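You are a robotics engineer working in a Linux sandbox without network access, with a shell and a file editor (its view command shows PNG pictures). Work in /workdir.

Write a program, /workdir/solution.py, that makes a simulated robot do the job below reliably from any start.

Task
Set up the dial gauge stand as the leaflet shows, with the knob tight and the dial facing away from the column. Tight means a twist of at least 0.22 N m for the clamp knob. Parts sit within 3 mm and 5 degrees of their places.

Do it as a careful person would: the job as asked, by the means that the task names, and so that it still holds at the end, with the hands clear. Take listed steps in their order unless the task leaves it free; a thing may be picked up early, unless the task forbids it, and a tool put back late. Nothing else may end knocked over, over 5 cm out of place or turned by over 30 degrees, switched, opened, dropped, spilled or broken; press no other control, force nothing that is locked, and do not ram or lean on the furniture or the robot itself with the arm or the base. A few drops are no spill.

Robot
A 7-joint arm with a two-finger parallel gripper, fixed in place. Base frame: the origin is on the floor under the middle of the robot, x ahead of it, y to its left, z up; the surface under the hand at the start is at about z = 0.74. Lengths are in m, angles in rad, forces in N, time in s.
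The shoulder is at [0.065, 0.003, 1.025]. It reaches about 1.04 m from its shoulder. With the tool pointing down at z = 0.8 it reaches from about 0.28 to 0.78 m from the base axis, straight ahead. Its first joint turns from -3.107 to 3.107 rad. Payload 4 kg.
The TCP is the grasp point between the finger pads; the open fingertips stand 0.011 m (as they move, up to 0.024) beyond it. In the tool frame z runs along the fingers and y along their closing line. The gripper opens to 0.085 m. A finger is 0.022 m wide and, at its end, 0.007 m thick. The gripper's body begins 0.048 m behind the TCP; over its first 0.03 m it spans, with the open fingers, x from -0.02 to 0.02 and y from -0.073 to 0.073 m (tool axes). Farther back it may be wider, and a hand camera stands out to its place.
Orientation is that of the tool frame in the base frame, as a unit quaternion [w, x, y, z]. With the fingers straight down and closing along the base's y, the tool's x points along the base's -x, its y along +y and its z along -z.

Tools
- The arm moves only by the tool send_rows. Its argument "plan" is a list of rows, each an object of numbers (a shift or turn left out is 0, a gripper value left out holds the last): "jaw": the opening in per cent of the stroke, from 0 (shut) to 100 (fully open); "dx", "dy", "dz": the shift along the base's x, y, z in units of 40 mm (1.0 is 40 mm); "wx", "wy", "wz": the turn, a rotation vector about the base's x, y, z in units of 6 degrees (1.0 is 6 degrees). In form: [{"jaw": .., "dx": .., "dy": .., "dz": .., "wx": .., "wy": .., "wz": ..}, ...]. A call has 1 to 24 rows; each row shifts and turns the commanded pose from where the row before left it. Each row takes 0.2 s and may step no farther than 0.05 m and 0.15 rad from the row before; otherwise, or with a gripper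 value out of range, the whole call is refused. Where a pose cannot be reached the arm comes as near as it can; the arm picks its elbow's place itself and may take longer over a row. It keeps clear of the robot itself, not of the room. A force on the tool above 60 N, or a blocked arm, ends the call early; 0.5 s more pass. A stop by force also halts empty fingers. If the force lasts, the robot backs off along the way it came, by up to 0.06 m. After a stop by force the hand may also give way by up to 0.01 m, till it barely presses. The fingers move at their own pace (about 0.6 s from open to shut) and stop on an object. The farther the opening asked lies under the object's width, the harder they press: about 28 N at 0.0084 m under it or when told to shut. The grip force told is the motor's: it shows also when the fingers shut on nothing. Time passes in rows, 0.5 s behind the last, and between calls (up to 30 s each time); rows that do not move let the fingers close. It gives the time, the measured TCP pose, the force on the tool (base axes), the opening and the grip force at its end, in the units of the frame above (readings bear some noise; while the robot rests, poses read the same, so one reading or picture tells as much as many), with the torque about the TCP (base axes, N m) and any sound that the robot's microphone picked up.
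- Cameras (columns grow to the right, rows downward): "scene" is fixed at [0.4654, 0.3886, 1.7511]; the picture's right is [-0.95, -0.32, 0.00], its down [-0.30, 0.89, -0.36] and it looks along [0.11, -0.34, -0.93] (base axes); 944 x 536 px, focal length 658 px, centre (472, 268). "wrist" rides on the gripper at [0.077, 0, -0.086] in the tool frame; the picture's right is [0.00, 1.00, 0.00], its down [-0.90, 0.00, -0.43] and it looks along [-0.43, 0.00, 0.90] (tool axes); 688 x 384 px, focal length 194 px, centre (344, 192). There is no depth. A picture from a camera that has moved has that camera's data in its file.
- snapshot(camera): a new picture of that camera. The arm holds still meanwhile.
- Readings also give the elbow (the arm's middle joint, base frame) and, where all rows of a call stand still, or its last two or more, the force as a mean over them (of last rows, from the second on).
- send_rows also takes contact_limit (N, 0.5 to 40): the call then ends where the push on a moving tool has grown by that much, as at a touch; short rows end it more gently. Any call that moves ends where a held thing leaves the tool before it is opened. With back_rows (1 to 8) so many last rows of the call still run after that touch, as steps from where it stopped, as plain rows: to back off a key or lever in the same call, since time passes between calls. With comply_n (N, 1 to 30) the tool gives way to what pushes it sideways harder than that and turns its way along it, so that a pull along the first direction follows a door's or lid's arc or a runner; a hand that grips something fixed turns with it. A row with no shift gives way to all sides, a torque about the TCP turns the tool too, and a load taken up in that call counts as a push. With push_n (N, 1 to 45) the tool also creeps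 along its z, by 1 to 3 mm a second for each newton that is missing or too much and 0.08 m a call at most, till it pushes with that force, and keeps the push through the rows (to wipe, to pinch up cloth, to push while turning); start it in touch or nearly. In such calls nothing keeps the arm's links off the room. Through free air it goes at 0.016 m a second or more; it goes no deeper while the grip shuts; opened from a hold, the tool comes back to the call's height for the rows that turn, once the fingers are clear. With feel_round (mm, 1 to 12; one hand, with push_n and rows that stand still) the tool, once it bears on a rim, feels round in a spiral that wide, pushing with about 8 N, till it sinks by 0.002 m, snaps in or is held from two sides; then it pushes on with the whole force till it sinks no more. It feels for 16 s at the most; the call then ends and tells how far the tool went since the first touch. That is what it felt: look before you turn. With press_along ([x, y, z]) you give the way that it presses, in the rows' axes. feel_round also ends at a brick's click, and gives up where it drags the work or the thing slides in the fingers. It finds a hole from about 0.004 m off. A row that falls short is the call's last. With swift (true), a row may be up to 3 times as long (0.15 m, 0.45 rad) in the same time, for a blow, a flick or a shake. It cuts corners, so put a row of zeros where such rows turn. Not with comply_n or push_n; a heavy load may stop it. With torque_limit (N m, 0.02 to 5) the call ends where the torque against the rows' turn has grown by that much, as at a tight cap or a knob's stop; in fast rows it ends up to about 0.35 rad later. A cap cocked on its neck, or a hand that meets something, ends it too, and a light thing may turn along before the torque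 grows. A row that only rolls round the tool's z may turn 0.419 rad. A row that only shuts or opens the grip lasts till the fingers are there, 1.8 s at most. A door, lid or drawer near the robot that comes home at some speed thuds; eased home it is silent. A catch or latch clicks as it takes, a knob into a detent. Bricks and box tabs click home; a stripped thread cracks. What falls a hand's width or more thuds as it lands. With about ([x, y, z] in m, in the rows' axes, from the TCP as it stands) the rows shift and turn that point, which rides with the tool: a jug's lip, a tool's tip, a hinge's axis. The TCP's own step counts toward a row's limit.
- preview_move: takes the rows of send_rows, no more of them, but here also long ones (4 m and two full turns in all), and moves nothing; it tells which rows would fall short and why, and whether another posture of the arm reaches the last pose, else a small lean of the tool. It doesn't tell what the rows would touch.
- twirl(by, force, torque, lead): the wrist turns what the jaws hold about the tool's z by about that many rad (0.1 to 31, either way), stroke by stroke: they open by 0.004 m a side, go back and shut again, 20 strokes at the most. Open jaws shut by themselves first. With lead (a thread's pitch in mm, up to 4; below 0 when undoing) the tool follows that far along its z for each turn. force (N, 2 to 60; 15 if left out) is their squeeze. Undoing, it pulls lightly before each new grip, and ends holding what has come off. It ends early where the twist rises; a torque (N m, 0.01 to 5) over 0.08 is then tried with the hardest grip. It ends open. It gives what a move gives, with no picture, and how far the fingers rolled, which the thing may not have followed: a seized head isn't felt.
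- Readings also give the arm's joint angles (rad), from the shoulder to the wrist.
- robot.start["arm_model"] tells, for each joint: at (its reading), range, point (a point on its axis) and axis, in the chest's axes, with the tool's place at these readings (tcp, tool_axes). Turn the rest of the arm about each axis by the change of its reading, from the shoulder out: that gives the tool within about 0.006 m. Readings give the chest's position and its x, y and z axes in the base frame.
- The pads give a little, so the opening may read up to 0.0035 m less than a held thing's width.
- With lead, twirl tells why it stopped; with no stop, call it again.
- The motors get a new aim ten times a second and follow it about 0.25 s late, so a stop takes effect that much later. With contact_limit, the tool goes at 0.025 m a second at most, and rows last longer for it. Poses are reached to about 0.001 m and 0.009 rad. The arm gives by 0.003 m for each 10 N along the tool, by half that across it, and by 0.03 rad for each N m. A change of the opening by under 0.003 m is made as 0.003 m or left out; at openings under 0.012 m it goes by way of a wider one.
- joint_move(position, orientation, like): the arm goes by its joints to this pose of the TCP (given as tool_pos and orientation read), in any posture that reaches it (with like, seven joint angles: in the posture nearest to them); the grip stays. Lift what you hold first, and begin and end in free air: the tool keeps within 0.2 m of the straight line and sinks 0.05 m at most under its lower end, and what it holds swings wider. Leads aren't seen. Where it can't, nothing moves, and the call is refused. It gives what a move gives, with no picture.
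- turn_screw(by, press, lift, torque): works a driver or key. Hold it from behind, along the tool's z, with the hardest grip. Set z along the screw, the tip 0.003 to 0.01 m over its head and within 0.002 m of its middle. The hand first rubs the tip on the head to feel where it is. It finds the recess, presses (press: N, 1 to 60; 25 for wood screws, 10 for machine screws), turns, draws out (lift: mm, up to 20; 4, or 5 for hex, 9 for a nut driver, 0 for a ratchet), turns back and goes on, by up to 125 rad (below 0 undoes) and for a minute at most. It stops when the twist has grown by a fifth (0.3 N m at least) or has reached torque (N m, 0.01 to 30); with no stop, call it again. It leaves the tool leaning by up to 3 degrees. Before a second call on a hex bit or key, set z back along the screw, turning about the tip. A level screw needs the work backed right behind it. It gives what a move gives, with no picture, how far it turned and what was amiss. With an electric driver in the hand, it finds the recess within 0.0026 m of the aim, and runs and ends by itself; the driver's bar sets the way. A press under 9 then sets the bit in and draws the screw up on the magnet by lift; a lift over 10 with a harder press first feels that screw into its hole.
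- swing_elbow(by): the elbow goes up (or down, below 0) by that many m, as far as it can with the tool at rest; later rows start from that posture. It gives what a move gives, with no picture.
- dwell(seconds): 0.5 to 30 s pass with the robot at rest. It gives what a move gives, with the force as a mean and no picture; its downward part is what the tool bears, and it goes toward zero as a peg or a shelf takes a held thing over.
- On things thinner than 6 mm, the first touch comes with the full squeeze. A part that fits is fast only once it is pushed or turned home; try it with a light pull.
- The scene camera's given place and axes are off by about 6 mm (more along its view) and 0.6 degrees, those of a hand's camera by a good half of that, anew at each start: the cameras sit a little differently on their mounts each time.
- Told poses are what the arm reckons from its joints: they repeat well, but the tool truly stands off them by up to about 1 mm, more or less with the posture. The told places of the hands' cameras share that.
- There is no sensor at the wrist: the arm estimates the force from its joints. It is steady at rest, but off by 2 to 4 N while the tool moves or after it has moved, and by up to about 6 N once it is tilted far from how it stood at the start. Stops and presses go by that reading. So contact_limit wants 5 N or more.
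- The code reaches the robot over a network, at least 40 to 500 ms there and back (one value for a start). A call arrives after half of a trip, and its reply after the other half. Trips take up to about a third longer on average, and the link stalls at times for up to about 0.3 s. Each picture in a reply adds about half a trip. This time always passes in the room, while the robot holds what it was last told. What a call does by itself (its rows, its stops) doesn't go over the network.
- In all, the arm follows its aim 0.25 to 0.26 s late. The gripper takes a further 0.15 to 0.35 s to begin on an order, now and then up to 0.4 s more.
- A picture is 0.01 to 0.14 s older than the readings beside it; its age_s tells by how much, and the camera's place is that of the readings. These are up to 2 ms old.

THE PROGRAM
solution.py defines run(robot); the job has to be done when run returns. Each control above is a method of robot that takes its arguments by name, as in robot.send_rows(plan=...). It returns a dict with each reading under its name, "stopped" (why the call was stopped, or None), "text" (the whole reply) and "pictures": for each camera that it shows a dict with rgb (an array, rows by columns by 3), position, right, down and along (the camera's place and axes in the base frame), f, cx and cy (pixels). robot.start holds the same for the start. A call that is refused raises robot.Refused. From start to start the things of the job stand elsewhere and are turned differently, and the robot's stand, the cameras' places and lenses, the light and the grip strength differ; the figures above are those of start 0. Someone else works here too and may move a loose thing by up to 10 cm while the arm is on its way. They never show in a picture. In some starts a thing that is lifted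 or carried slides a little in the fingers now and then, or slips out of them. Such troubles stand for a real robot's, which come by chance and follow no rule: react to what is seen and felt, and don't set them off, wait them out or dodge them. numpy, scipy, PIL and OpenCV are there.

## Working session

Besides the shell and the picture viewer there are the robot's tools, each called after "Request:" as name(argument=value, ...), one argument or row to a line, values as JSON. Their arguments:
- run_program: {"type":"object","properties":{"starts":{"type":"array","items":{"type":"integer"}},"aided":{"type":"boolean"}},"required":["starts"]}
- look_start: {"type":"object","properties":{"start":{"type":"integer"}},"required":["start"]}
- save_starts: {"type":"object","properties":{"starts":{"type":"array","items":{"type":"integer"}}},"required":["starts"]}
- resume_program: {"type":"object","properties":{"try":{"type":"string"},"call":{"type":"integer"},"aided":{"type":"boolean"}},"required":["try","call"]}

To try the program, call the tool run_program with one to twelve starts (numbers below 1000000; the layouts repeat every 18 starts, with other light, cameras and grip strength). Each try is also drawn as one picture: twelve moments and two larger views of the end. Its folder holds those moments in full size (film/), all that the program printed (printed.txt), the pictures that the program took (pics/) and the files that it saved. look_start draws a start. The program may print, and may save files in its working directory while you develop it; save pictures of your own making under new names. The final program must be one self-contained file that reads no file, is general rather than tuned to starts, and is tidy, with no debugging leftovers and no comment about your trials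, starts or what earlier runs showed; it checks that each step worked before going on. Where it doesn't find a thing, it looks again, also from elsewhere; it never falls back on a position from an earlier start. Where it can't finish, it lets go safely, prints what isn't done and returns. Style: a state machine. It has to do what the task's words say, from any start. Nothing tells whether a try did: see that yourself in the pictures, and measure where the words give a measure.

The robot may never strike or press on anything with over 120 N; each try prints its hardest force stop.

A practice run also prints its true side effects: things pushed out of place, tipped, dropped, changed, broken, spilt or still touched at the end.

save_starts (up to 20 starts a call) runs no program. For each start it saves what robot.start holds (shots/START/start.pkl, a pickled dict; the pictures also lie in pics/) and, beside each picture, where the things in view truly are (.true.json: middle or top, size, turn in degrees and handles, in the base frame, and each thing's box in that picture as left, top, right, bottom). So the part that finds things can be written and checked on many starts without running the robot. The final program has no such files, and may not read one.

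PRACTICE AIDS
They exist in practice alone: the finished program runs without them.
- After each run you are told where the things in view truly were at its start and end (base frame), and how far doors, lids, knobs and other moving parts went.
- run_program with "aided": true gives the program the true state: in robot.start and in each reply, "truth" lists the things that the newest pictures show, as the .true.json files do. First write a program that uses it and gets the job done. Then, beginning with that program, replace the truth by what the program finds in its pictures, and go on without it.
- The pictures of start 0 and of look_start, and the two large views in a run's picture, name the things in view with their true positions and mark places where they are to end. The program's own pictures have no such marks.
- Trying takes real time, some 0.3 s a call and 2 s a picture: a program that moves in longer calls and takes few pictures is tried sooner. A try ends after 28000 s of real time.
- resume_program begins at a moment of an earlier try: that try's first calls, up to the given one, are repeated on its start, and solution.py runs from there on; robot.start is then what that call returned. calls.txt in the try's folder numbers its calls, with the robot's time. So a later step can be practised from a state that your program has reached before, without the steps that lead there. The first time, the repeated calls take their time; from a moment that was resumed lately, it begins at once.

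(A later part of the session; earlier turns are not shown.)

```bash
cd /workdir; cat src/a_geometry.py src/b_things.py src/d_arm.py
```

```text
"""Set up the dial gauge stand as its leaflet shows.

The hand camera finds every part by colour and shape and then fits a model of the part to the
edges in the picture. A state machine takes the parts in the leaflet's order: find, plan, pick,
carry, align, seat, check. Lengths are in m, angles in rad, forces in N.
"""
import functools
import itertools
from collections import Counter, namedtuple
from enum import Enum

import cv2
import numpy as np
from scipy.spatial.transform import Rotation

# ---------------------------------------------------------------------------- geometry

X, Y, Z = np.eye(3)
FLAT = X + Y
TOOL_DOWN = np.diag([1.0, -1.0, -1.0])


def turn(vector):
    return cv2.Rodrigues(np.asarray(vector, float))[0]


def turn_vector(matrix):
    return Rotation.from_matrix(matrix).as_rotvec()


def wrap(angle):
    return (angle + np.pi) % (2 * np.pi) - np.pi


def norm(vectors):
    return np.linalg.norm(vectors, axis=-1)


def ramp(values, low, high):
    return np.clip((values - low) / (high - low), 0, 1)


def span(reach, step):
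    """Values from -reach to reach."""
    return np.arange(-round(reach / step), round(reach / step) + 1) * step


def grid(*axes):
    return np.stack(np.meshgrid(*axes, indexing="ij"), -1).reshape(-1, len(axes))


class Pose:
    """A place p and an orientation R."""

    def __init__(self, p=(0, 0, 0), R=np.eye(3)):
        self.p, self.R = np.array(p, float), np.array(R, float)

    def __mul__(self, other):
        return Pose(self.p + self.R @ other.p, self.R @ other.R)

    def __call__(self, points):
        return np.asarray(points) @ self.R.T + self.p

    def local(self, points):
        return (np.asarray(points) - self.p) @ self.R

    def inverse(self):
        return Pose(-self.p @ self.R, self.R.T)

    def shifted(self, by):
        return Pose(self.p + by, self.R)

    def turned(self, vector, about):
        spin = turn(vector)
        return Pose(about + spin @ (self.p - about), spin @ self.R)

    def nudged(self, step, frame):
        """Shifted by step[:3] and turned by step[3:], in the axes and about the origin of frame."""
        return self.turned(frame.R @ step[3:], frame.p).shifted(frame.R @ step[:3])


def tilt(pose, upright=1):
    return np.arccos(np.clip(upright * pose.R[2, 2], -1, 1))


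def hand_axes(yaw, lean=0.0):
    """The tool pointing down with its camera toward yaw, then leant so that it points that way."""
    return turn(yaw * Z) @ turn(-lean * Y) @ TOOL_DOWN


def circle(centre, radius, step):
    """Points on a level circle and their tangents."""
    angles = np.linspace(0, 2 * np.pi, max(12, int(2 * np.pi * radius / step)), endpoint=False)
    out = np.c_[np.cos(angles), np.sin(angles), 0 * angles]
    return centre + radius * out, np.cross(Z, out)


def segment(a, b, step):
    """Points on a straight line and their tangents."""
    count = max(2, int(norm(b - a) / step))
    share = (np.arange(count)[:, None] + 0.5) / count
    return a + share * (b - a), np.tile((b - a) / norm(b - a), (count, 1))


class Solid:
    """A box, or a cylinder about its z, with a tone that names its colour."""

    def __init__(self, pose, half, is_round, tone=None):
        self.pose, self.half, self.is_round, self.tone = pose, np.array(half), is_round, tone
        self.top = pose.p[2] + half[2]          # where it stands upright

    def placed(self, pose):
        return Solid(pose * self.pose, self.half, self.is_round, self.tone)

    def distance(self, points):
        local = np.abs(self.pose.local(points))
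        if self.is_round:
            over = np.stack([norm(local[..., :2]), local[..., 2]], -1) - self.half[1:]
        else:
            over = local - self.half
        return norm(np.maximum(over, 0)) + np.minimum(over.max(-1), 0)

    def met(self, eye, points, grown=-3e-4):
        """At what share of the way from eye to each point the solid is met, infinite where it is missed."""
        start, half = self.pose.local(eye), self.half + grown
        way = self.pose.local(points) - start + 1e-12
        a, b = (-half - start) / way, (half - start) / way
        enter, leave = np.minimum(a, b).max(-1), np.maximum(a, b).min(-1)
        if self.is_round:
            square = (way[..., :2] ** 2).sum(-1)
            middle = -way[..., :2] @ start[:2] / square
            reach = np.sqrt(np.maximum(middle ** 2 - (start[:2] @ start[:2] - half[0] ** 2) / square, 0))
            enter, leave = np.maximum(enter, middle - reach), np.minimum(leave, middle + reach)
        return np.where((enter < leave) & (leave > 0), enter, np.inf)

    def hides(self, eye, points, grown=-3e-4):
        return self.met(eye, points, grown) < 1

    def edges(self, eye, step):
        """The solid's edges and, for a cylinder, the two flanks that eye sees as its outline."""
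        radius, height = self.half[0], self.half[2] * Z
        if self.is_round:
            start = self.pose.local(eye)
            spread = np.arccos(min(1, radius / (norm(start[:2]) + 1e-9)))
            flanks = [turn((np.arctan2(start[1], start[0]) + side * spread) * Z) @ X * radius
                      for side in (-1, 1)]
            curves = [circle(-height, radius, step), circle(height, radius, step)]
            curves += [segment(flank - height, flank + height, step) for flank in flanks]
        else:
            curves = [segment(np.roll([-1, u, v], k) * self.half, np.roll([1, u, v], k) * self.half, step)
                      for k in range(3) for u in (-1, 1) for v in (-1, 1)]
        return [(self.pose(points), tangents @ self.pose.R.T) for points, tangents in curves]

    def skin(self, step):
        """Points all over the surface."""
        axes = [np.linspace(-h, h, int(2 * h / step) + 2) for h in self.half]
        if self.is_round:
            rims = [circle(z * Z, self.half[0], step)[0] for z in axes[2]]
            return self.pose(np.vstack(rims + [np.outer(axes[2][[0, -1]], Z)]))
        points = grid(*axes)
        return self.pose(points[(np.abs(points) > self.half - 1e-9).any(1)])


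def block(xs, ys, zs, tone=None):
    ends = np.sort([xs, ys, zs], axis=1) / 1000
    return Solid(Pose(ends.mean(1)), (ends[:, 1] - ends[:, 0]) / 2, False, tone)


def post(radius, zs, tone=None, x=0):
    return Solid(Pose(np.array([x, 0, np.mean(zs)]) / 1000),
                 np.array([radius, radius, (zs[1] - zs[0]) / 2]) / 1000, True, tone)


def rod(radius, xs, z, tone=None):
    return Solid(Pose(np.array([np.mean(xs), 0, z]) / 1000, turn(np.pi / 2 * Y)),
                 np.array([radius, radius, (xs[1] - xs[0]) / 2]) / 1000, True, tone)


def link(half_width, a, b):
    """A finger's link between the joints a and b, which are given as (y, z)."""
    a, b = np.r_[0, a] / 1000, np.r_[0, b] / 1000
    return Solid(Pose((a + b) / 2, turn(np.arctan2((b - a)[2], (b - a)[1]) * X)),
                 [half_width / 1000, norm(b - a) / 2 + 0.006, 0.0065], False)


def clearance(points, solids):
    """For each set of points (the last axis but one), the least distance to the solids."""
    least = np.full(points.shape[:-2], 1.0)
    low, high = points.reshape(-1, 3).min(0), points.reshape(-1, 3).max(0)
    for solid in solids:
        if norm(solid.pose.p - np.clip(solid.pose.p, low, high)) < norm(solid.half) + 0.04:
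            least = np.minimum(least, solid.distance(points).min(-1))
    return least


# ---------------------------------------------------------------------------- the things

class Thing:
    """A model: solids, and circles (x, z, radius, tone) on their faces, both given in mm.

    The origin lies under the thing as it rests the right way up. period is the turn about the
    vertical after which it looks the same, 0 for a round thing.
    """

    def __init__(self, name, solids, circles=(), period=0.0):
        self.name, self.solids, self.period = name, solids, period
        self.circles = [(np.array([x, 0, z]) / 1000, r / 1000, tone) for x, z, r, tone in circles]
        self.skin = np.vstack([solid.skin(0.008) for solid in solids])
        self.middle = solids[0].pose.p
        self.restings = [Pose()]

    def placed(self, pose):
        return [solid.placed(pose) for solid in self.solids]

    def add(self, other, pose):
        self.solids += other.placed(pose)
        self.skin = np.vstack([self.skin, pose(other.skin)])
        if pose.R[2, 2] > 0.9:
            self.circles += [(pose(centre), radius, tone) for centre, radius, tone in other.circles]

    def shows_yaw(self, pose):
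        return bool(self.period) or abs(pose.R[2, 2]) < 0.9

    def edges(self, eye, step):
        """The points on edges that the thing itself does not hide from eye, and their tangents."""
        curves = [curve for solid in self.solids for curve in solid.edges(eye, step)]
        curves += [circle(centre, radius, step) for centre, radius, _ in self.circles]
        points, tangents = (np.vstack(each) for each in zip(*curves))
        seen = ~np.any([solid.hides(eye, points) for solid in self.solids], 0)
        return points[seen], tangents[seen]


class Part(Thing):
    """A thing to be fitted. Figures are in mm and degrees.

    seat is its place (x, z) on its host, and entry how far above that it first engages. The fingers
    take it at one of the holds (x, z, width), with their tips one of the depths beyond that.
    tumbles are the turns into the other ways it can lie, and a reversible part fits either way up.
    """

    def __init__(self, name, solids, circles=(), period=0.0, *, host, seat, entry, holds, depths, tumbles,
                 reversible=False, axes=np.eye(3)):
        super().__init__(name, solids, circles, period)
        self.host, self.seat = host, Pose(np.array([seat[0], 0, seat[1]]) / 1000, axes)
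        self.entry, self.depths = entry / 1000, np.array(depths) / 1000
        self.holds = [np.array([x, 0, z]) / 1000 for x, z, _ in holds]
        self.widths = [width / 1000 for _, _, width in holds]
        self.aliases = [Pose()] + [Pose().turned(np.pi * X, self.middle)] * reversible
        self.restings += [self.tumbled(tumble) for tumble in tumbles]

    def tumbled(self, degrees):
        pose = Pose().turned(np.radians(degrees), self.middle)
        return pose.shifted(-pose(self.skin)[:, 2].min() * Z)

    def lies_alike(self, pose, other):
        return norm(pose(self.middle) - other(self.middle)) < 0.004 and abs(pose.R[:, 2] @ other.R[:, 2]) > 0.99

    def lies_flat(self, pose):
        """Whether the pose is one of the ways in which it rests on a level top, or as on its seat."""
        ups = [(resting * alias).R[2] for resting in self.restings + [self.seat] for alias in self.aliases]
        return min(norm(pose.R[2] - up) if self.period else abs(tilt(pose) - np.arccos(up[2])) for up in ups) < 0.04


FULL = 2 * np.pi
STUB_X, COLUMN_X, PIN_X = -32, 28, 54

BASE = Thing("granite base", [
    block((-69.7, 69.7), (-75, 75), (3, 39.6), "granite"), post(5, (39.6, 47.2), "steel", STUB_X),
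    post(10, (39.6, 112.2), "steel", COLUMN_X), post(4, (112.2, 120.3), "steel", COLUMN_X),
    post(4, (39.6, 107.2), "steel", PIN_X)], period=FULL)
REST = Thing("gauge rest", [block((-50, 50), (-22, 22), (0, 54), "white")], period=np.pi)
LEAFLET = Thing("leaflet", [Solid(Pose([0.0491, 0, 0.1322], turn(0.349 * Y)), [0.001, 0.21, 0.141],
                                  False, "paper")], period=FULL)
ANVIL = Part("grooved anvil", [post(22, (0, 13.1), "steel")], [(0, 0, 5.3, "hole")],
             host=BASE, seat=(STUB_X, 40), entry=8, holds=[(0, 7, 44)], depths=(4.5, 3, 1.5, 0, -1.5),
             tumbles=[90 * Y, 180 * Y])
CYLINDER = Part("setting cylinder", [post(12.5, (0, 19.6), "steel")],
                host=BASE, seat=(STUB_X, 54), entry=0, holds=[(0, 10, 25), (0, 13, 25)], depths=(6.5, 4, 2, 0),
                tumbles=[90 * Y], reversible=True)
SLEEVE = Part("height sleeve", [post(16, (0, 51.8), "steel")], [(0, z, 10.4, "hole") for z in (0, 51.8)],
              host=BASE, seat=(COLUMN_X, 40), entry=73, holds=[(0, 36, 32), (0, 26, 32)], depths=(12, 8, 4),
              tumbles=[90 * Y], reversible=True)
BRACKET = Part("gauge bracket", [block((-76, 38), (-18, 18), (0, 21.6), "blue")],
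               [(x, z, r, "hole") for x, r in ((0, 10.3), (26, 4.2), (-60, 7.1)) for z in (0, 21.6)], FULL,
               host=BASE, seat=(COLUMN_X, 92), entry=21, holds=[(x, 11, 36) for x in (-8, -20, 8, -35, -50)],
               depths=(7.5, 5, 2.5), tumbles=[90 * X], reversible=True)
KNOB = Part("clamp knob", [post(17.3, (9, 21.8), "black"), post(11.5, (0, 9), "black")], [(0, 0, 3.6, "hole")],
            host=BASE, seat=(COLUMN_X, 114), entry=7, holds=[(0, 15.5, 36)], depths=(9, 6, 3, 0, -1.5, -3),
            tumbles=[57 * Y, 90 * Y, 180 * Y])
BUSH = Part("flanged bush", [post(11, (20, 27.8), "brass"), post(7, (0, 20), "brass")], [(0, 27.8, 4.5, "hole")],
            host=BRACKET, seat=(-60, 2), entry=20, holds=[(0, 24, 22), (0, 7, 14)], depths=(2, 0.5, -1),
            tumbles=[78.7 * Y, 180 * Y])
GAUGE = Part("dial gauge", [
    post(26.7, (0, 15), "steel"), post(27.6, (15, 19.7), "black"), rod(4, (20, 55.5), 9.5, "rod"),
    rod(1.5, (55.5, 80), 9.5, "rod"), rod(4, (-37, -20), 9.5, "rod"), rod(6, (20, 32), 9.5, "rod")],
    [(0, 19.7, 25.4, "white")], FULL,
    host=BRACKET, seat=(-50.5, 62), entry=48, holds=[(0, 10, 55.4)], depths=(7, 5, 3, 1),
    tumbles=[180 * X], axes=np.array([-Z, -Y, -X]).T)
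PARTS = [ANVIL, CYLINDER, SLEEVE, BRACKET, KNOB, BUSH, GAUGE]


def fingertip(opening):
    """How far the fingertips stand beyond the TCP: they swing forward as they shut."""
    return 0.011 + np.sqrt(0.05715 ** 2 - (opening / 2 - 0.005) ** 2) - 0.0431


def gripper(opening):
    """The fingers, their links and the palm as solids in the tool frame."""
    gap, tip = 500 * opening, 1000 * fingertip(opening)
    solids = [block((-19, 19), (-24, 24), (-80, -49))]
    for side in (-1, 1):
        inner, outer = np.array([side * (gap + 7.5), tip - 44.5]), np.array([side * (gap + 25.5), tip - 51])
        crank = np.array([side * 62, -87 + 1.7 * (tip - 11)])
        solids += [block((-11.2, 11.2), (side * gap, side * (gap + 7.5)), (tip - 38, tip)),
                   block((-8, 8), (side * (gap + 7), side * (gap + 13)), (tip - 38, tip - 12)),
                   link(19.5, inner, [side * 13, -77.5]), link(8, inner, outer), link(14, outer, crank)]
    return solids


CAMERA_ON_TOOL = np.array([0.077, 0, -0.086])
HAND_BODY = [post(43, (-200, -80)), post(50, (-360, -200)), block((62, 105), (-17, 17), (-123, -77)),
             block((0, 99), (-48, 48), (-166, -127)), block((-61, -30), (-26, 26), (-136, -80))]
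HAND_BODY_SKIN = np.vstack([solid.skin(0.02) for solid in HAND_BODY])


@functools.cache
def hand_skin(opening):
    """Points all over the hand, in the tool frame."""
    return np.vstack([solid.skin(0.012) for solid in gripper(opening)] + [HAND_BODY_SKIN])


# ---------------------------------------------------------------------------- the arm

def rows_for(shift, spin, step):
    count = int(max(norm(shift) / step, norm(spin) / 0.12)) + 1
    values = np.r_[shift / 0.04, np.degrees(spin) / 6] / count
    return [dict(zip(("dx", "dy", "dz", "wx", "wy", "wz"), values.tolist()))] * count


class Arm:
    """The robot's controls in terms of poses, and a model of its joints with the elbow up."""

    def __init__(self, robot):
        self.robot, self.reading = robot, robot.start
        model = robot.start["arm_model"]
        points = np.array(model["point"] + [model["tcp"]]) + robot.start["chest position"]
        self.shoulder = np.r_[points[0, :2], points[1, 2]]
        self.links = norm(np.diff(points[1::2], axis=0))
        self.mount = np.zeros(6)
        self.aim = self.tool            # the commanded pose, from which rows go on

    @property
    def tool(self):
        return Pose(self.reading["tool_pos"], Rotation.from_quat(np.roll(self.reading["orientation"], -1)).as_matrix())

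    @property
    def opening(self):
        return self.reading["width"]

    @property
    def force(self):
        return np.array(self.reading["force"])

    def tool_at(self, joints):
        upper = turn(joints[0] * Z) @ turn(joints[1] * Y)
        fore = upper @ turn(-joints[2] * Z) @ turn(joints[3] * Y)
        hand = fore @ turn(-joints[4] * Z) @ turn(joints[5] * Y) @ turn((np.pi - joints[6]) * Z)
        return Pose(self.shoulder + self.links @ [upper[:, 2], fore[:, 2], hand[:, 2]], hand)

    def joints_for(self, tool):
        upper, fore, hand = self.links
        wrist = tool.p - hand * tool.R[:, 2] - self.shoulder
        elbow = np.arccos(np.clip((wrist @ wrist - upper ** 2 - fore ** 2) / (2 * upper * fore), -1, 1))
        swing = np.arctan2(wrist[1], wrist[0])
        lift = np.arctan2(norm(wrist[:2]), wrist[2]) - np.arctan2(fore * np.sin(elbow), upper + fore * np.cos(elbow))
        rest = (turn(swing * Z) @ turn((lift + elbow) * Y)).T @ tool.R @ turn(np.pi * Z)
        side = 1 if rest[0, 2] >= 0 else -1
        return np.array([swing, lift, 0, elbow, -np.arctan2(side * rest[1, 2], side * rest[0, 2]),
                         side * np.arccos(np.clip(rest[2, 2], -1, 1)),
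                         -np.arctan2(side * rest[2, 1], -side * rest[2, 0])])

    def strain(self, tool):
        """How awkward the pose is for the arm: near 0 at ease, infinite out of reach."""
        _, _, _, elbow, _, bend, roll = np.abs(self.joints_for(tool))
        if not (0.15 < elbow < 2.45 and bend < 1.97 and roll < 2.85):
            return np.inf
        return 2 * ramp(-elbow, -0.7, -0.15) + 2 * ramp(-bend, -0.6, -0.1) + 0.1 * roll + ramp(roll, 2.4, 2.85)

    def eased(self, tool):
        """The pose itself or, where it is just out of reach, leant outward a little."""
        axis = np.cross(tool.p, Z) / norm(tool.p[:2])
        leant = (tool.turned(angle * axis, tool.p) for angle in (0, 0.02, 0.04))
        return next((each for each in leant if self.strain(each) < np.inf), tool)

    def swing_path(self, joints, goal):
        """The poses that the tool passes when the arm goes by its joints."""
        last = self.joints_for(goal)
        count = 3 + int(np.abs(last - joints).max() / 0.15 + norm(self.tool_at(joints).p - goal.p) / 0.025)
        return [self.tool_at(each) for each in np.linspace(joints, last, count)]

    def do(self, control, **arguments):
        """Run a control; tell whether it ran to its end."""
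        self.reading = getattr(self.robot, control)(**arguments)
        return not self.reading["stopped"]

    def swing(self, goal):
        """Go to goal by the joints or, where the robot refuses that, along the same path in rows."""
        try:
            done = self.do("joint_move", position=goal.p.tolist(), like=self.joints_for(goal).tolist(),
                           orientation=np.roll(Rotation.from_matrix(goal.R).as_quat(), 1).tolist())
        except self.robot.Refused:
            path = [self.aim] + self.swing_path(np.array(self.reading["joint angles"]), goal)[1:]
            done = self.send([row for a, b in itertools.pairwise(path)
                              for row in rows_for(b.p - a.p, turn_vector(b.R @ a.R.T), 0.03)])
        self.aim = goal if done else self.tool
        return done and norm(self.tool.p - goal.p) < 0.01

    def send(self, rows, **options):
        return all(self.do("send_rows", plan=rows[sent:sent + 24], **options) for sent in range(0, len(rows), 24))

    def shift(self, by, spin=np.zeros(3), step=0.025, **options):
        """Shift and turn the tool in rows of at most step; tell whether it went all the way."""
        done = self.send(rows_for(by, spin, step), **options)
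        share = 1 if done else (self.tool.p - self.aim.p) @ by / (by @ by + 1e-12)
        self.aim = Pose(self.aim.p + share * by, turn(share * spin) @ self.aim.R)
        if "measured one" in (self.reading["stopped"] or "") or norm(self.aim.p - self.tool.p) > 0.008:
            self.aim = self.tool
        return done

    def move(self, goal, **options):
        return self.shift(goal.p - self.aim.p, turn_vector(goal.R @ self.aim.R.T), **options)

    def grip(self, opening):
        self.do("send_rows", plan=[{"jaw": float(np.clip(opening / 0.085 * 100, 0, 100))}])

    def look(self):
        return View(self.robot.snapshot(camera="wrist")["pictures"]["wrist"], self.mount, self.tool, self.opening)
```

```bash
cd /workdir; cat src/c_vision.py
```

```text
# ---------------------------------------------------------------------------- vision

class View:
    """A picture of the hand camera. mount is the camera's error on its mount, shared by all views."""

    def __init__(self, picture, mount, tool, opening):
        axes = np.array([picture["right"], picture["down"], picture["along"]], float).T
        self.told = Pose(picture["position"], Rotation.from_matrix(axes).as_matrix())
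        self.focal, self.centre = picture["f"], np.array([picture["cx"], picture["cy"]]) - 0.5
        self.mount, self.tool = mount, tool
        rgb = np.asarray(picture["rgb"], np.float32)
        self.size = np.array(rgb.shape[1::-1])
        self.image = cv2.GaussianBlur(rgb * (140 / max(np.median(rgb), 1)), (0, 0), 0.6)
        self.fingers = [solid.placed(tool) for solid in gripper(opening)]
        self.free = ~self.covered(self.fingers + [HAND_BODY[0].placed(tool)], 3)
        self.tones = {name: np.rint(255 * fit).astype(np.uint8) for name, fit in self.find_tones().items()}

    @property
    def camera(self):
        return self.told * Pose(self.mount[:3], turn(self.mount[3:]))

    def tone(self, name):
        return self.tones[name] / np.float32(255)

    def pixels(self, points, camera=None):
        local = (camera or self.camera).local(points)
        return self.centre + self.focal * local[..., :2] / np.maximum(local[..., 2:], 0.004)

    def sample(self, image, pixels, order=cv2.INTER_LINEAR):
        """The image at these pixels, 0 outside."""
        flat = np.clip(pixels, -9, 9999).astype(np.float32).reshape(-1, 2)
        rows = np.resize(flat, (len(flat) // 1024 + 1, 1024, 2))
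        values = cv2.remap(image, rows[..., 0], rows[..., 1], order).reshape(-1, *image.shape[2:])
        return values[:len(flat)].reshape(pixels.shape[:-1] + image.shape[2:])

    def covered(self, solids, margin):
        """The pixels that these solids cover."""
        mask = np.zeros(self.size[::-1], np.uint8)
        camera = self.camera
        for solid in solids:
            points = solid.skin(0.008 if solid.is_round else 0.03)
            points = points[camera.local(points)[:, 2] > 0.015]
            if len(points) > 2:
                cv2.fillConvexPoly(mask, cv2.convexHull(np.rint(self.pixels(points)).astype(np.int32)), 1)
        return cv2.dilate(mask, np.ones((2 * margin + 1,) * 2, np.uint8)) > 0

    def find_tones(self):
        """For each tone, how well each pixel fits it, judged against the green bench around it."""
        log = np.log(cv2.GaussianBlur(self.image, (0, 0), 0.6) + 8)
        red, green, blue = log.transpose(2, 0, 1)
        colour = np.dstack([log.mean(2), green - (red + blue) / 2, blue - red])
        calm = cv2.GaussianBlur(colour, (0, 0), 2)
        neutral = np.median(calm[..., 1][~self.free])
        green = max(np.percentile(calm[..., 1][self.free], 75) - neutral, 0.04)
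        greenest = self.free & (calm[..., 1] > neutral + 0.45 * green)
        usual = np.median(calm[greenest], 0) if greenest.any() else np.array([5, neutral + green, 0])
        bench = (greenest & (np.abs(calm[..., 2] - usual[2]) < 0.12)).astype(np.float32)[..., None]

        def around(image):
            small = cv2.resize(image, None, fx=1 / 8, fy=1 / 8, interpolation=cv2.INTER_AREA)
            return cv2.resize(cv2.GaussianBlur(small, (0, 0), 3), tuple(self.size.tolist()))

        local = (around(calm * bench) + 0.01 * usual) / (around(bench)[..., None] + 0.01)
        light, greener, bluer = (colour - local).astype(np.float32).transpose(2, 0, 1)
        is_blue, is_brass = ramp(bluer, 0.17, 0.3), ramp(-bluer, 0.15, 0.25)
        plain = (1 - is_blue) * (1 - is_brass)
        grey = ramp(-greener / np.maximum(local[..., 1] - neutral, 0.04), 0.3, 0.62).astype(np.float32)
        bench = plain * (1 - grey) * ramp(light, -1.1, -0.8) * ramp(-light, -0.3, -0.18)
        return {"bench": bench, "blue": is_blue, "brass": is_brass, "hole": ramp(-light, 0.1, 0.4),
                "black": plain * (1 - bench) * ramp(-light, 0.15, 0.45),
                "granite": plain * (1 - bench) * ramp(-light, -0.25, 0.0),
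                "steel": plain * (1 - bench) * ramp(light, -0.5, -0.25),
                "white": plain * (1 - bench) * ramp(light, 0.0, 0.2),
                "rod": np.maximum(1 - bench, ramp(np.abs(light), 0.1, 0.25)), "paper": 1 - bench}

    def seen_edges(self, thing, pose, blockers, step):
        """The thing's edge points (in its own frame) and tangents that this view can show."""
        eye = self.camera.p
        points, tangents = thing.edges(pose.local(eye), step)
        placed = pose(points)
        pixels = self.pixels(placed)
        seen = ((pixels > 6) & (pixels < self.size - 7)).all(1) & (self.camera.local(placed)[:, 2] > 0.02)
        for solid in self.fingers + list(blockers):
            seen &= ~solid.hides(eye, placed, 0.0006)
        along = self.pixels(pose(points + 1e-4 * tangents)) - pixels
        seen &= norm(along) * norm(placed - eye) > 0.3e-4 * self.focal
        return points[seen], tangents[seen]

    def normals(self, points, tangents):
        along = self.pixels(points + 1e-4 * tangents) - self.pixels(points)
        return along[..., ::-1] * [-1, 1] / (norm(along)[..., None] + 1e-12)

    def nearest_edges(self, points, tangents, reach):
        """Where the picture has an edge across each point, that way across, and how clear it is."""
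        pixels, normals = self.pixels(points), self.normals(points, tangents)
        offsets = np.arange(-reach - 1, reach + 1.01, 0.25)
        line = pixels[:, None] + offsets[:, None] * normals[:, None]
        profile = sum(self.sample(self.image, line + k * normals[:, None, ::-1] * [1, -1], cv2.INTER_CUBIC)
                      for k in (-1, 0, 1)) / 3
        slope = norm(profile[:, 4:] - profile[:, :-4])
        before, here, after, offsets = slope[:, :-2], slope[:, 1:-1], slope[:, 2:], offsets[3:-3]
        merit = here * (here >= before) * (here > after) * np.exp(-0.5 * (offsets / reach) ** 2)
        best = np.arange(len(points)), merit.argmax(1)
        bend = np.minimum((before - 2 * here + after)[best], -1e-6)
        found = offsets[best[1]] + 0.125 * (before - after)[best] / bend
        return pixels + found[:, None] * normals, normals, (merit[best] > 0) * ramp(here[best], 3, 15)

    def edge_match(self, points, tangents):
        """How well the picture's edges follow each set of points, from 0 to 1."""
        pixels, normals = self.pixels(points), self.normals(points, tangents)
        across = norm(self.sample(self.image, pixels + normals) - self.sample(self.image, pixels - normals))
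        beside = normals[..., ::-1] * [1, -1]
        along = norm(self.sample(self.image, pixels + beside) - self.sample(self.image, pixels - beside))
        return (np.maximum(across - along, 0) / (across + 15)).mean(-1)


def best_of(sightings):
    """The best of these pairs of a merit and a pose."""
    return max(sightings, key=lambda sighting: sighting[0])


def fit(views, thing, pose, spread, frame=None, blockers=(), reaches=(4, 3, 2, 1.5, 1.5), mount_spread=None):
    """Fit the thing's edges to the views; return its pose and the share of edge points that agree.

    spread tells how far the pose may be off in the six ways of frame (0 holds one fast). With
    mount_spread, the camera's mount is fitted too.
    """
    frame = frame or Pose(pose(thing.middle))
    spread = np.r_[spread, np.zeros(6) if mount_spread is None else mount_spread]
    free = np.flatnonzero(spread)
    mount, change, share = views[0].mount, np.zeros(12), 0.0
    first_mount = mount.copy()
    for reach in reaches:
        now, matches = pose.nudged(change[:6], frame), []
        for view in views:
            step = 2.5 * norm(now.p - view.camera.p) / view.focal
            points, tangents = view.seen_edges(thing, now, blockers, step)
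            if len(points):
                matches.append((view, points) + view.nearest_edges(now(points), tangents @ now.R.T, reach))
        if sum(len(match[1]) for match in matches) < 10:
            return now, 0.0

        def misses(trial):
            moved, shifted = pose.nudged(trial[:6], frame), first_mount + trial[6:]
            on_mount = Pose(shifted[:3], turn(shifted[3:]))
            return np.concatenate([((view.pixels(moved(points), view.told * on_mount) - found) * normals).sum(1)
                                   for view, points, found, normals, _ in matches])

        clear = np.concatenate([match[4] for match in matches])
        miss, step = misses(change), np.zeros(len(free))
        slopes = np.array([misses(change + 1e-6 * np.eye(12)[k]) - miss for k in free]).T / 1e-6
        for _ in range(8):
            weight = clear / (1 + ((miss + slopes @ step) / (0.3 * reach)) ** 2) ** 2 / 0.5 ** 2
            step = -np.linalg.solve(slopes.T * weight @ slopes + np.diag(spread[free] ** -2.0),
                                    slopes.T @ (weight * miss) + change[free] / spread[free] ** 2)
        change[free] += step
        mount[:] = first_mount + change[6:]
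        share = np.mean((np.abs(miss + slopes @ step) < 0.7) * ramp(clear, 0, 0.3))
    return pose.nudged(change[:6], frame), share


def best_match(views, thing, pose, steps, frame, blockers=()):
    """The pose, nudged by that one of the steps with which the views show its edges best."""
    poses = [pose.nudged(step, frame) for step in steps]
    merits = -1e-3 * norm(steps)
    for view in views:
        points, tangents = view.seen_edges(thing, pose, blockers, 3 * norm(pose.p - view.camera.p) / view.focal)
        if len(points):
            merits += len(points) * view.edge_match(np.array([each(points) for each in poses]),
                                                    np.array([tangents @ each.R.T for each in poses]))
    return poses[merits.argmax()]


def follow(views, thing, pose, blockers, reach=0.004):
    """Fit a resting thing that lies within reach of this pose; return its pose and the share as fit does."""
    frame = Pose(pose(thing.middle))
    views = closest_views(views, frame.p, 4)
    shifts = np.arange(-reach, reach + 1e-6, 0.001)
    yaws = np.linspace(-0.15, 0.15, 11) if thing.shows_yaw(pose) else [0]
    pose = best_match(views, thing, pose, grid(shifts, shifts, [0], [0], [0], yaws), frame, blockers)
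    return fit(views, thing, pose, [0.002, 0.002, 0, 0, 0, 0.2 * max(yaws)], blockers=blockers,
               reaches=(2.5, 2, 1.5, 1.5))


class Outline:
    """The edges of a part just where one view shows them: a model by which small slides can be told."""

    def __init__(self, view, part, pose, blockers):
        points, tangents = view.seen_edges(part, pose, blockers, 2 * norm(pose.p - view.camera.p) / view.focal)
        if len(points):
            found, _, clear = view.nearest_edges(pose(points), tangents @ pose.R.T, 2)
            local = view.camera.local(pose(points))
            local[:, :2] = (found - view.centre) / view.focal * local[:, 2:]
            points, tangents = pose.local(view.camera(local))[clear > 0.5], tangents[clear > 0.5]
        self.points, self.tangents = points, tangents

    def edges(self, eye, step):
        return self.points, self.tangents


class Pattern:
    """How a thing looks from above as it rests: points that show its tones, and points around it."""

    def __init__(self, thing, resting):
        self.thing, self.resting = thing, resting
        self.period = thing.period or FULL * thing.shows_yaw(resting)
        skin = resting(thing.skin)
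        low, high = skin.min(0), skin.max(0)
        self.step = max(0.0025, np.sqrt(np.prod((high - low)[:2])) / 16)
        plan = grid(*[np.arange(low[k] - 0.012, high[k] + 0.012, self.step / 2) for k in (0, 1)])
        heights = np.linspace(low[2], high[2], 40)
        columns = np.dstack([np.repeat(plan[:, None], len(heights), 1), np.tile(heights, (len(plan), 1))])
        top, foot, gap = -np.ones(len(plan)), np.ones(len(plan)), np.ones(len(plan))
        tones = np.full(len(plan), "", object)
        for solid in thing.placed(resting):
            distance = solid.distance(columns)
            inside = distance < 1e-4
            highest = np.where(inside, heights, -1).max(1)
            tones[highest > top] = solid.tone
            top, foot = np.maximum(top, highest), np.minimum(foot, np.where(inside, heights, 1).min(1))
            gap = np.minimum(gap, distance.min(1))
        points = np.c_[plan, top]
        for centre, radius, tone in thing.circles:
            off = resting.local(points) - centre
            tones[(norm(off[:, :2]) < radius) & (np.abs(off[:, 2]) < 0.001)] = tone
        shuffled = np.random.default_rng(0).permutation
        inner = np.flatnonzero(top >= 0)
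        self.inner = []
        for tone in sorted(set(tones[inner])):
            chosen = shuffled(inner[tones[inner] == tone])
            self.inner.append((tone, points[chosen[:max(12, int(60 * len(chosen) / len(inner)))]]))
        self.inner.sort(key=lambda group: -len(group[1]))
        outer = shuffled(np.flatnonzero((gap > 0.002) & (gap < 0.004 + self.step / 2)))[:48]
        nearest = inner[norm(plan[outer, None] - plan[inner]).argmin(1)]
        self.outer, self.outward = plan[outer], plan[outer] - plan[nearest]
        self.heights = foot[nearest], top[nearest]
        self.rim = plan[nearest] - 0.002 * self.outward / norm(self.outward)[:, None]

    def score(self, views, masks, places, ground):
        """How well the views show the thing at each place (x, y, yaw), with the solid ground around it."""
        cos, sin, level = np.cos(places[:, 2:]), np.sin(places[:, 2:]), ground.top

        def spun(points):
            return np.dstack([cos * points[:, 0] - sin * points[:, 1], sin * points[:, 0] + cos * points[:, 1]])

        def placed(points, heights):
            flat = spun(points) + places[:, None, :2]
            return np.dstack([flat, np.broadcast_to(level + heights, flat.shape[:2])])

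        telling = {"black": "paper"} if ground.tone == "granite" else {}        # there, only gloss shows on black
        inner = [(telling.get(tone, tone), placed(points, points[:, 2])) for tone, points in self.inner]
        sums, shown = np.zeros((2, 2, len(places))), np.zeros(len(places))
        for view, mask in zip(views, masks):
            way = np.c_[places[:, :2], np.full(len(places), level)] - view.camera.p
            steep = -way[:, 2] / norm(way)
            near = steep > 0.5
            if not near.any():
                continue

            def seen(tone, points):
                return view.sample(np.dstack([tone * mask, mask]), view.pixels(points[near])).sum(1).T

            facing = (spun(self.outward) * way[:, None, :2]).sum(2) < 0
            outer = placed(self.outer, np.where(facing, *self.heights))
            inside = sum(seen(view.tone(tone), points) for tone, points in inner)
            outside = seen(view.tone(ground.tone), outer)
            if ground.tone != "bench":      # too like the parts in tone, so the step in colour must tell
                pixels = view.pixels(outer[near]), view.pixels(placed(self.rim, self.heights[1])[near])
                beyond, within = (np.log(view.sample(view.image, each) + 30) for each in pixels)
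                outside[0] = (ramp(norm(beyond - within), 0.1, 0.3) * view.sample(mask, pixels[0])).sum(1)
            sums[:, :, near] += np.array([inside, outside]) * steep[near] ** 4
            shown[near] = np.maximum(shown[near], inside[1] / sum(points.shape[1] for _, points in inner))
        inside, outside = sums[:, 0] / (sums[:, 1] + 1e-6)
        return inside * ramp(outside, 0.25, 0.92) * ramp(shown, 0.35, 0.7)

    def likely_places(self, views, masks, ground):
        """The places on the ground that are worth scoring: the thing's main tone with ground near it."""
        tone, points = self.inner[0]
        anchor, across = points.mean(0), span(norm(ground.half[:2]), self.step)
        spots = ground.pose.p + grid(across, across, [ground.half[2]])
        spots = spots[ground.distance(spots) < 0.002] + anchor[2] * Z
        rim = circle(0, norm(self.outer - anchor[:2]).max(), 1)[0]
        worth = np.zeros(len(spots), bool)
        for view, mask in zip(views, masks):
            way = spots - view.camera.p
            nearby = cv2.blur(view.tone(tone) * mask, (7, 7))
            hits = np.flatnonzero((way[:, 2] < -0.5 * norm(way)) & (view.sample(nearby, view.pixels(spots)) > 0.3))
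            if len(hits):
                hits = hits[view.sample(view.tone(ground.tone), view.pixels(spots[hits, None] + rim)).mean(1) > 0.3]
            worth[hits] = True
        yaws = np.arange(0, self.period, np.pi / 12) if self.period else np.zeros(1)
        return np.vstack([np.c_[(spots[worth] - turn(yaw * Z) @ anchor)[:, :2], np.full(worth.sum(), yaw)]
                          for yaw in yaws])

    def search(self, views, known, ground):
        """The merit, from 0 to 1, of the thing's likeliest pose on the ground, and that pose. known are other solids."""
        masks = [(view.free & ~view.covered(known, 1)).astype(np.float32) for view in views]
        places = self.likely_places(views, masks, ground)
        scores = np.concatenate([self.score(views, masks, some, ground)
                                 for some in np.array_split(places, len(places) // 4000 + 1)])
        best = 0.0, None
        for _ in range(4):
            if not len(scores) or scores.max() < max(0.25, 0.8 * best[0]):
                break
            place = places[scores.argmax()]
            scores[(norm(places[:, :2] - place[:2]) < 0.02) & (np.abs(wrap(places[:, 2] - place[2])) < 0.6)] = 0
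            steps = np.linspace(-1, 1, 5)
            finer = place + grid(steps * self.step, steps * self.step, steps * 0.18 if self.period else [0])
            place = finer[self.score(views, masks, finer, ground).argmax()]
            pose = Pose([*place[:2], ground.top], turn(place[2] * Z)) * self.resting
            pose, share = follow(views, self.thing, pose, known)
            flat = pose * self.resting.inverse()
            place = np.array([[*flat.p[:2], np.arctan2(flat.R[1, 0], flat.R[0, 0])]])
            merit = self.score(views, masks, place, ground)[0] * (0.5 + 0.5 * ramp(share, 0.2, 0.8))
            best = best_of([best, (merit, pose)])
        return best


class Clues:
    """What a view tells of a thing in any pose: which way its edges run, and how far it sees unhindered."""

    def __init__(self, view, known, tone):
        self.view, self.camera, self.tone = view, view.camera, view.tone(tone)
        rays = (grid(*[np.arange(0.5, size, 2) for size in view.size]) - view.centre) / view.focal
        rays = self.camera(np.c_[rays, np.ones(len(rays))])
        depth = np.min([np.minimum(solid.met(self.camera.p, rays), 9) for solid in known], 0)
        depth = cv2.resize(depth.reshape(-1, view.size[1] // 2).T, view.free.shape[::-1], None, 0, 0, cv2.INTER_NEAREST)
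        self.depth = (depth * view.free).astype(np.float32)
        across, down = (cv2.Sobel(np.log(view.image + 30), -1, *order) for order in ((1, 0), (0, 1)))
        doubled = np.dstack([(down ** 2 - across ** 2).sum(2), -2 * (across * down).sum(2)])
        self.edges = doubled / ((across ** 2 + down ** 2).sum(2)[..., None] + 0.6)      # at twice their angle
        self.edges[cv2.morphologyEx(self.depth, cv2.MORPH_GRADIENT, np.ones((5, 5))) > 0.015] *= 0.2

    def unhindered(self, local):
        """The pixels of points in the camera's frame, and which of them nothing known hides."""
        pixels = self.view.pixels(local, Pose())
        return pixels, self.view.sample(self.depth, pixels, cv2.INTER_NEAREST) > np.abs(local[..., 2]) - 0.002

    def for_middle(self, spots):
        """How far the tone at each spot speaks for the thing's middle being there."""
        pixels, seen = self.unhindered(self.camera.local(spots))
        return seen * (self.view.sample(cv2.blur(self.tone, (9, 9)), pixels) - 0.7)

    def for_outline(self, points, tangents, blur):
        """How far the view speaks for each outline, which is given in the camera's frame."""
        pixels, seen = self.unhindered(points)
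        along = (tangents[..., :2] * points[..., 2:] - points[..., :2] * tangents[..., 2:]) @ [1, 1j]
        edges = self.view.sample(cv2.GaussianBlur(self.edges, (0, 0), blur), pixels) @ [1, 1j]
        agreement = np.clip((edges * along.conj() / (along + 1e-12)).real * (1 + blur), -1, 1)
        inner = self.view.sample(self.tone, 0.85 * pixels + 0.15 * pixels.mean(1, keepdims=True))
        return (seen * (agreement + inner - 1.25)).mean(1)


def search_askew(views, thing, known, level, centre, radius):
    """The merit and the pose of a thing that may lean on anything: guesses are culled and bred in turn."""
    rng, brood = np.random.default_rng(0), 15000
    clues = [Clues(view, known, "rod" if thing is GAUGE else thing.solids[0].tone) for view in views]
    sides = Rotation.random(150, rng).apply(Z)
    outlines = [np.hstack(thing.edges(thing.middle + 0.2 * side, 0.002)) for side in sides]
    lengths = np.array([len(outline) for outline in outlines])
    outlines = np.array([rng.choice(outline, 60) for outline in outlines]) - np.r_[thing.middle, 0, 0, 0]

    def evidence(middles, axes, blur):
        total = -1.0 * (np.minimum(clearance(middles[:, None], known), middles[:, 2] - level) < 0.003)
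        for clue in clues:
            local, spin = clue.camera.local(middles), axes.transpose(0, 2, 1) @ clue.camera.R
            side = (np.einsum("nij,nj->ni", spin, -local) @ sides.T).argmax(1)
            points, tangents = local[:, None] + outlines[side, :, :3] @ spin, outlines[side, :, 3:] @ spin
            total += clue.for_outline(points, tangents, blur) * lengths[side] / lengths.mean()
        return total

    spots = centre * FLAT + grid(span(radius, 0.005), span(radius, 0.005), level + np.arange(0.008, 0.14, 0.005))
    away = np.min([solid.distance(spots) for solid in known if thing.period or solid.tone != "paper"], 0)
    if thing.period:                    # a thing with an arm may stand up on it, a round one lies against something
        away = np.minimum(away, spots[:, 2] - level)
    spots = spots[(away > 0.006) & (away < 0.7 * norm(thing.skin - thing.middle).max() + 0.005)]
    if not len(spots):
        return 0.0, None
    votes = sum(clue.for_middle(spots) for clue in clues)
    middles = rng.choice(spots[votes >= min(0.5 * votes.max(), votes.max())], 8 * brood)
    axes = Rotation.random(8 * brood, rng).as_matrix()
    for blur, kept in ((3, 2000), (3, 1000), (2.5, 600), (2, 400), (1.5, 200), (1, 100), (1, 50), (1, 8)):
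        order = np.argsort(-np.concatenate([evidence(middles[k:k + 5000], axes[k:k + 5000], blur)
                                            for k in range(0, len(axes), 5000)]))
        cells = np.rint(np.c_[middles / 0.01, axes[:, :, 2] / 0.4, axes[:, :, 0] / 0.4 * bool(thing.period)])
        parents = np.resize(order[np.sort(np.unique(cells[order], axis=0, return_index=True)[1])[:kept]], brood)
        shake = rng.normal(size=(brood, 6)) * rng.random((brood, 1)) * blur
        spins = np.outer(rng.random(brood) * (rng.random(brood) < 0.3), FULL * Z)
        shake[:kept] = spins[:kept] = 0
        middles = middles[parents] + 0.0015 * shake[:, :3]
        axes = (Rotation.from_rotvec(0.08 * shake[:, 3:]).as_matrix() @ axes[parents]
                @ Rotation.from_rotvec(spins).as_matrix())
    sightings = []
    for middle, axis in zip(middles[:kept], axes):
        pose, share = fit(views, thing, Pose(middle, axis) * Pose(-thing.middle), [0.003] * 3 + [0.1] * 3,
                          blockers=known, reaches=(3, 2, 1.5, 1.5))
        room = min(clearance(pose(thing.skin), known), pose(thing.skin)[:, 2].min() - level)
        seen = evidence(pose(thing.middle)[None], pose.R[None], 1)[0]
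        sightings.append(((seen - 0.5) / 1.4 * ramp(share, 0.3, 0.47) * ramp(room, -0.009, -0.005), pose))
        note("  askew", seen, share, room * 1000, pose)
    return best_of(sightings)


def shows_other_side(view, pose):
    """Whether the gauge shows its plain back where this pose has the dial with its ten numbers, or the reverse."""
    eye = pose.local(view.camera.p)
    rings = np.linspace(0.015, 0.019, 5)[:, None, None] * circle(0, 1, 0.05)[0] + GAUGE.circles[0][0] * (eye[2] > 0)
    light = np.log(view.sample(view.image, view.pixels(pose(rings)))[..., 1] + 10).mean(0)
    ripples = np.abs(np.fft.rfft(light)) / len(light)
    note("dial", eye[2] / norm(eye), 1000 * ripples[10], 1000 * ripples[7:14].mean())
    if abs(eye[2]) < 0.35 * norm(eye):
        return False
    return ripples[10] < 0.003 if eye[2] > 0 else ripples[10] > max(0.005, 2 * ripples[7:14].mean())


def closest_views(views, point, count):
    """The views that show the point best: from near, and clear of the fingers."""
    def shows(view):
        near = view.pixels(point + circle(0, 0.02, 1)[0])
        return (view.sample(view.free.astype(np.float32), near).mean() + 0.01) / norm(point - view.camera.p) ** 2

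    ranked = sorted(views, key=shows, reverse=True)[:count]
    return [view for view in ranked if shows(view) > 0.5 * shows(ranked[0])]


def find_leaflet(views, level, base):
    """The pose of the leaflet that stands behind the base, by the bench in front of it and beside it."""
    up = LEAFLET.solids[0].pose.R[:, 2]
    across = np.outer(np.linspace(-0.2, 0.2, 11), Y)
    ends = [np.outer([0.02, 0.05, 0.08], up) + side * Y for side in (-1, 1)]
    groups = [("paper", across + 0.015 * up), ("bench", across - 0.012 * X)]
    groups += [(tone, end * [1, half, 1]) for end in ends for tone, half in (("paper", 0.2), ("bench", 0.225))]
    best = 0.4, None
    feet = grid(base[0] + np.arange(0.06, 0.4, 0.008), base[1] + np.arange(-0.3, 0.3, 0.012), [level])
    for yaw in np.arange(-0.7, 0.71, 0.05):
        score = np.ones(len(feet))
        for tone, points in groups:
            points = feet[:, None] + points @ turn(yaw * Z).T
            sums = sum(view.sample(np.dstack([view.tone(tone) * view.free, view.free]), view.pixels(points)).sum(1)
                       for view in views)
            score *= sums[:, 0] / (sums[:, 1] + 0.1)
        best = best_of([best, (score.max(), Pose(feet[score.argmax()], turn(yaw * Z)))])
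    if best[1] is None:
        return None
    return fit(closest_views(views, best[1].p, 3), LEAFLET, best[1], [0.01, 0.01, 0, 0, 0, 0.05],
               reaches=(8, 5, 3, 2))[0]
```

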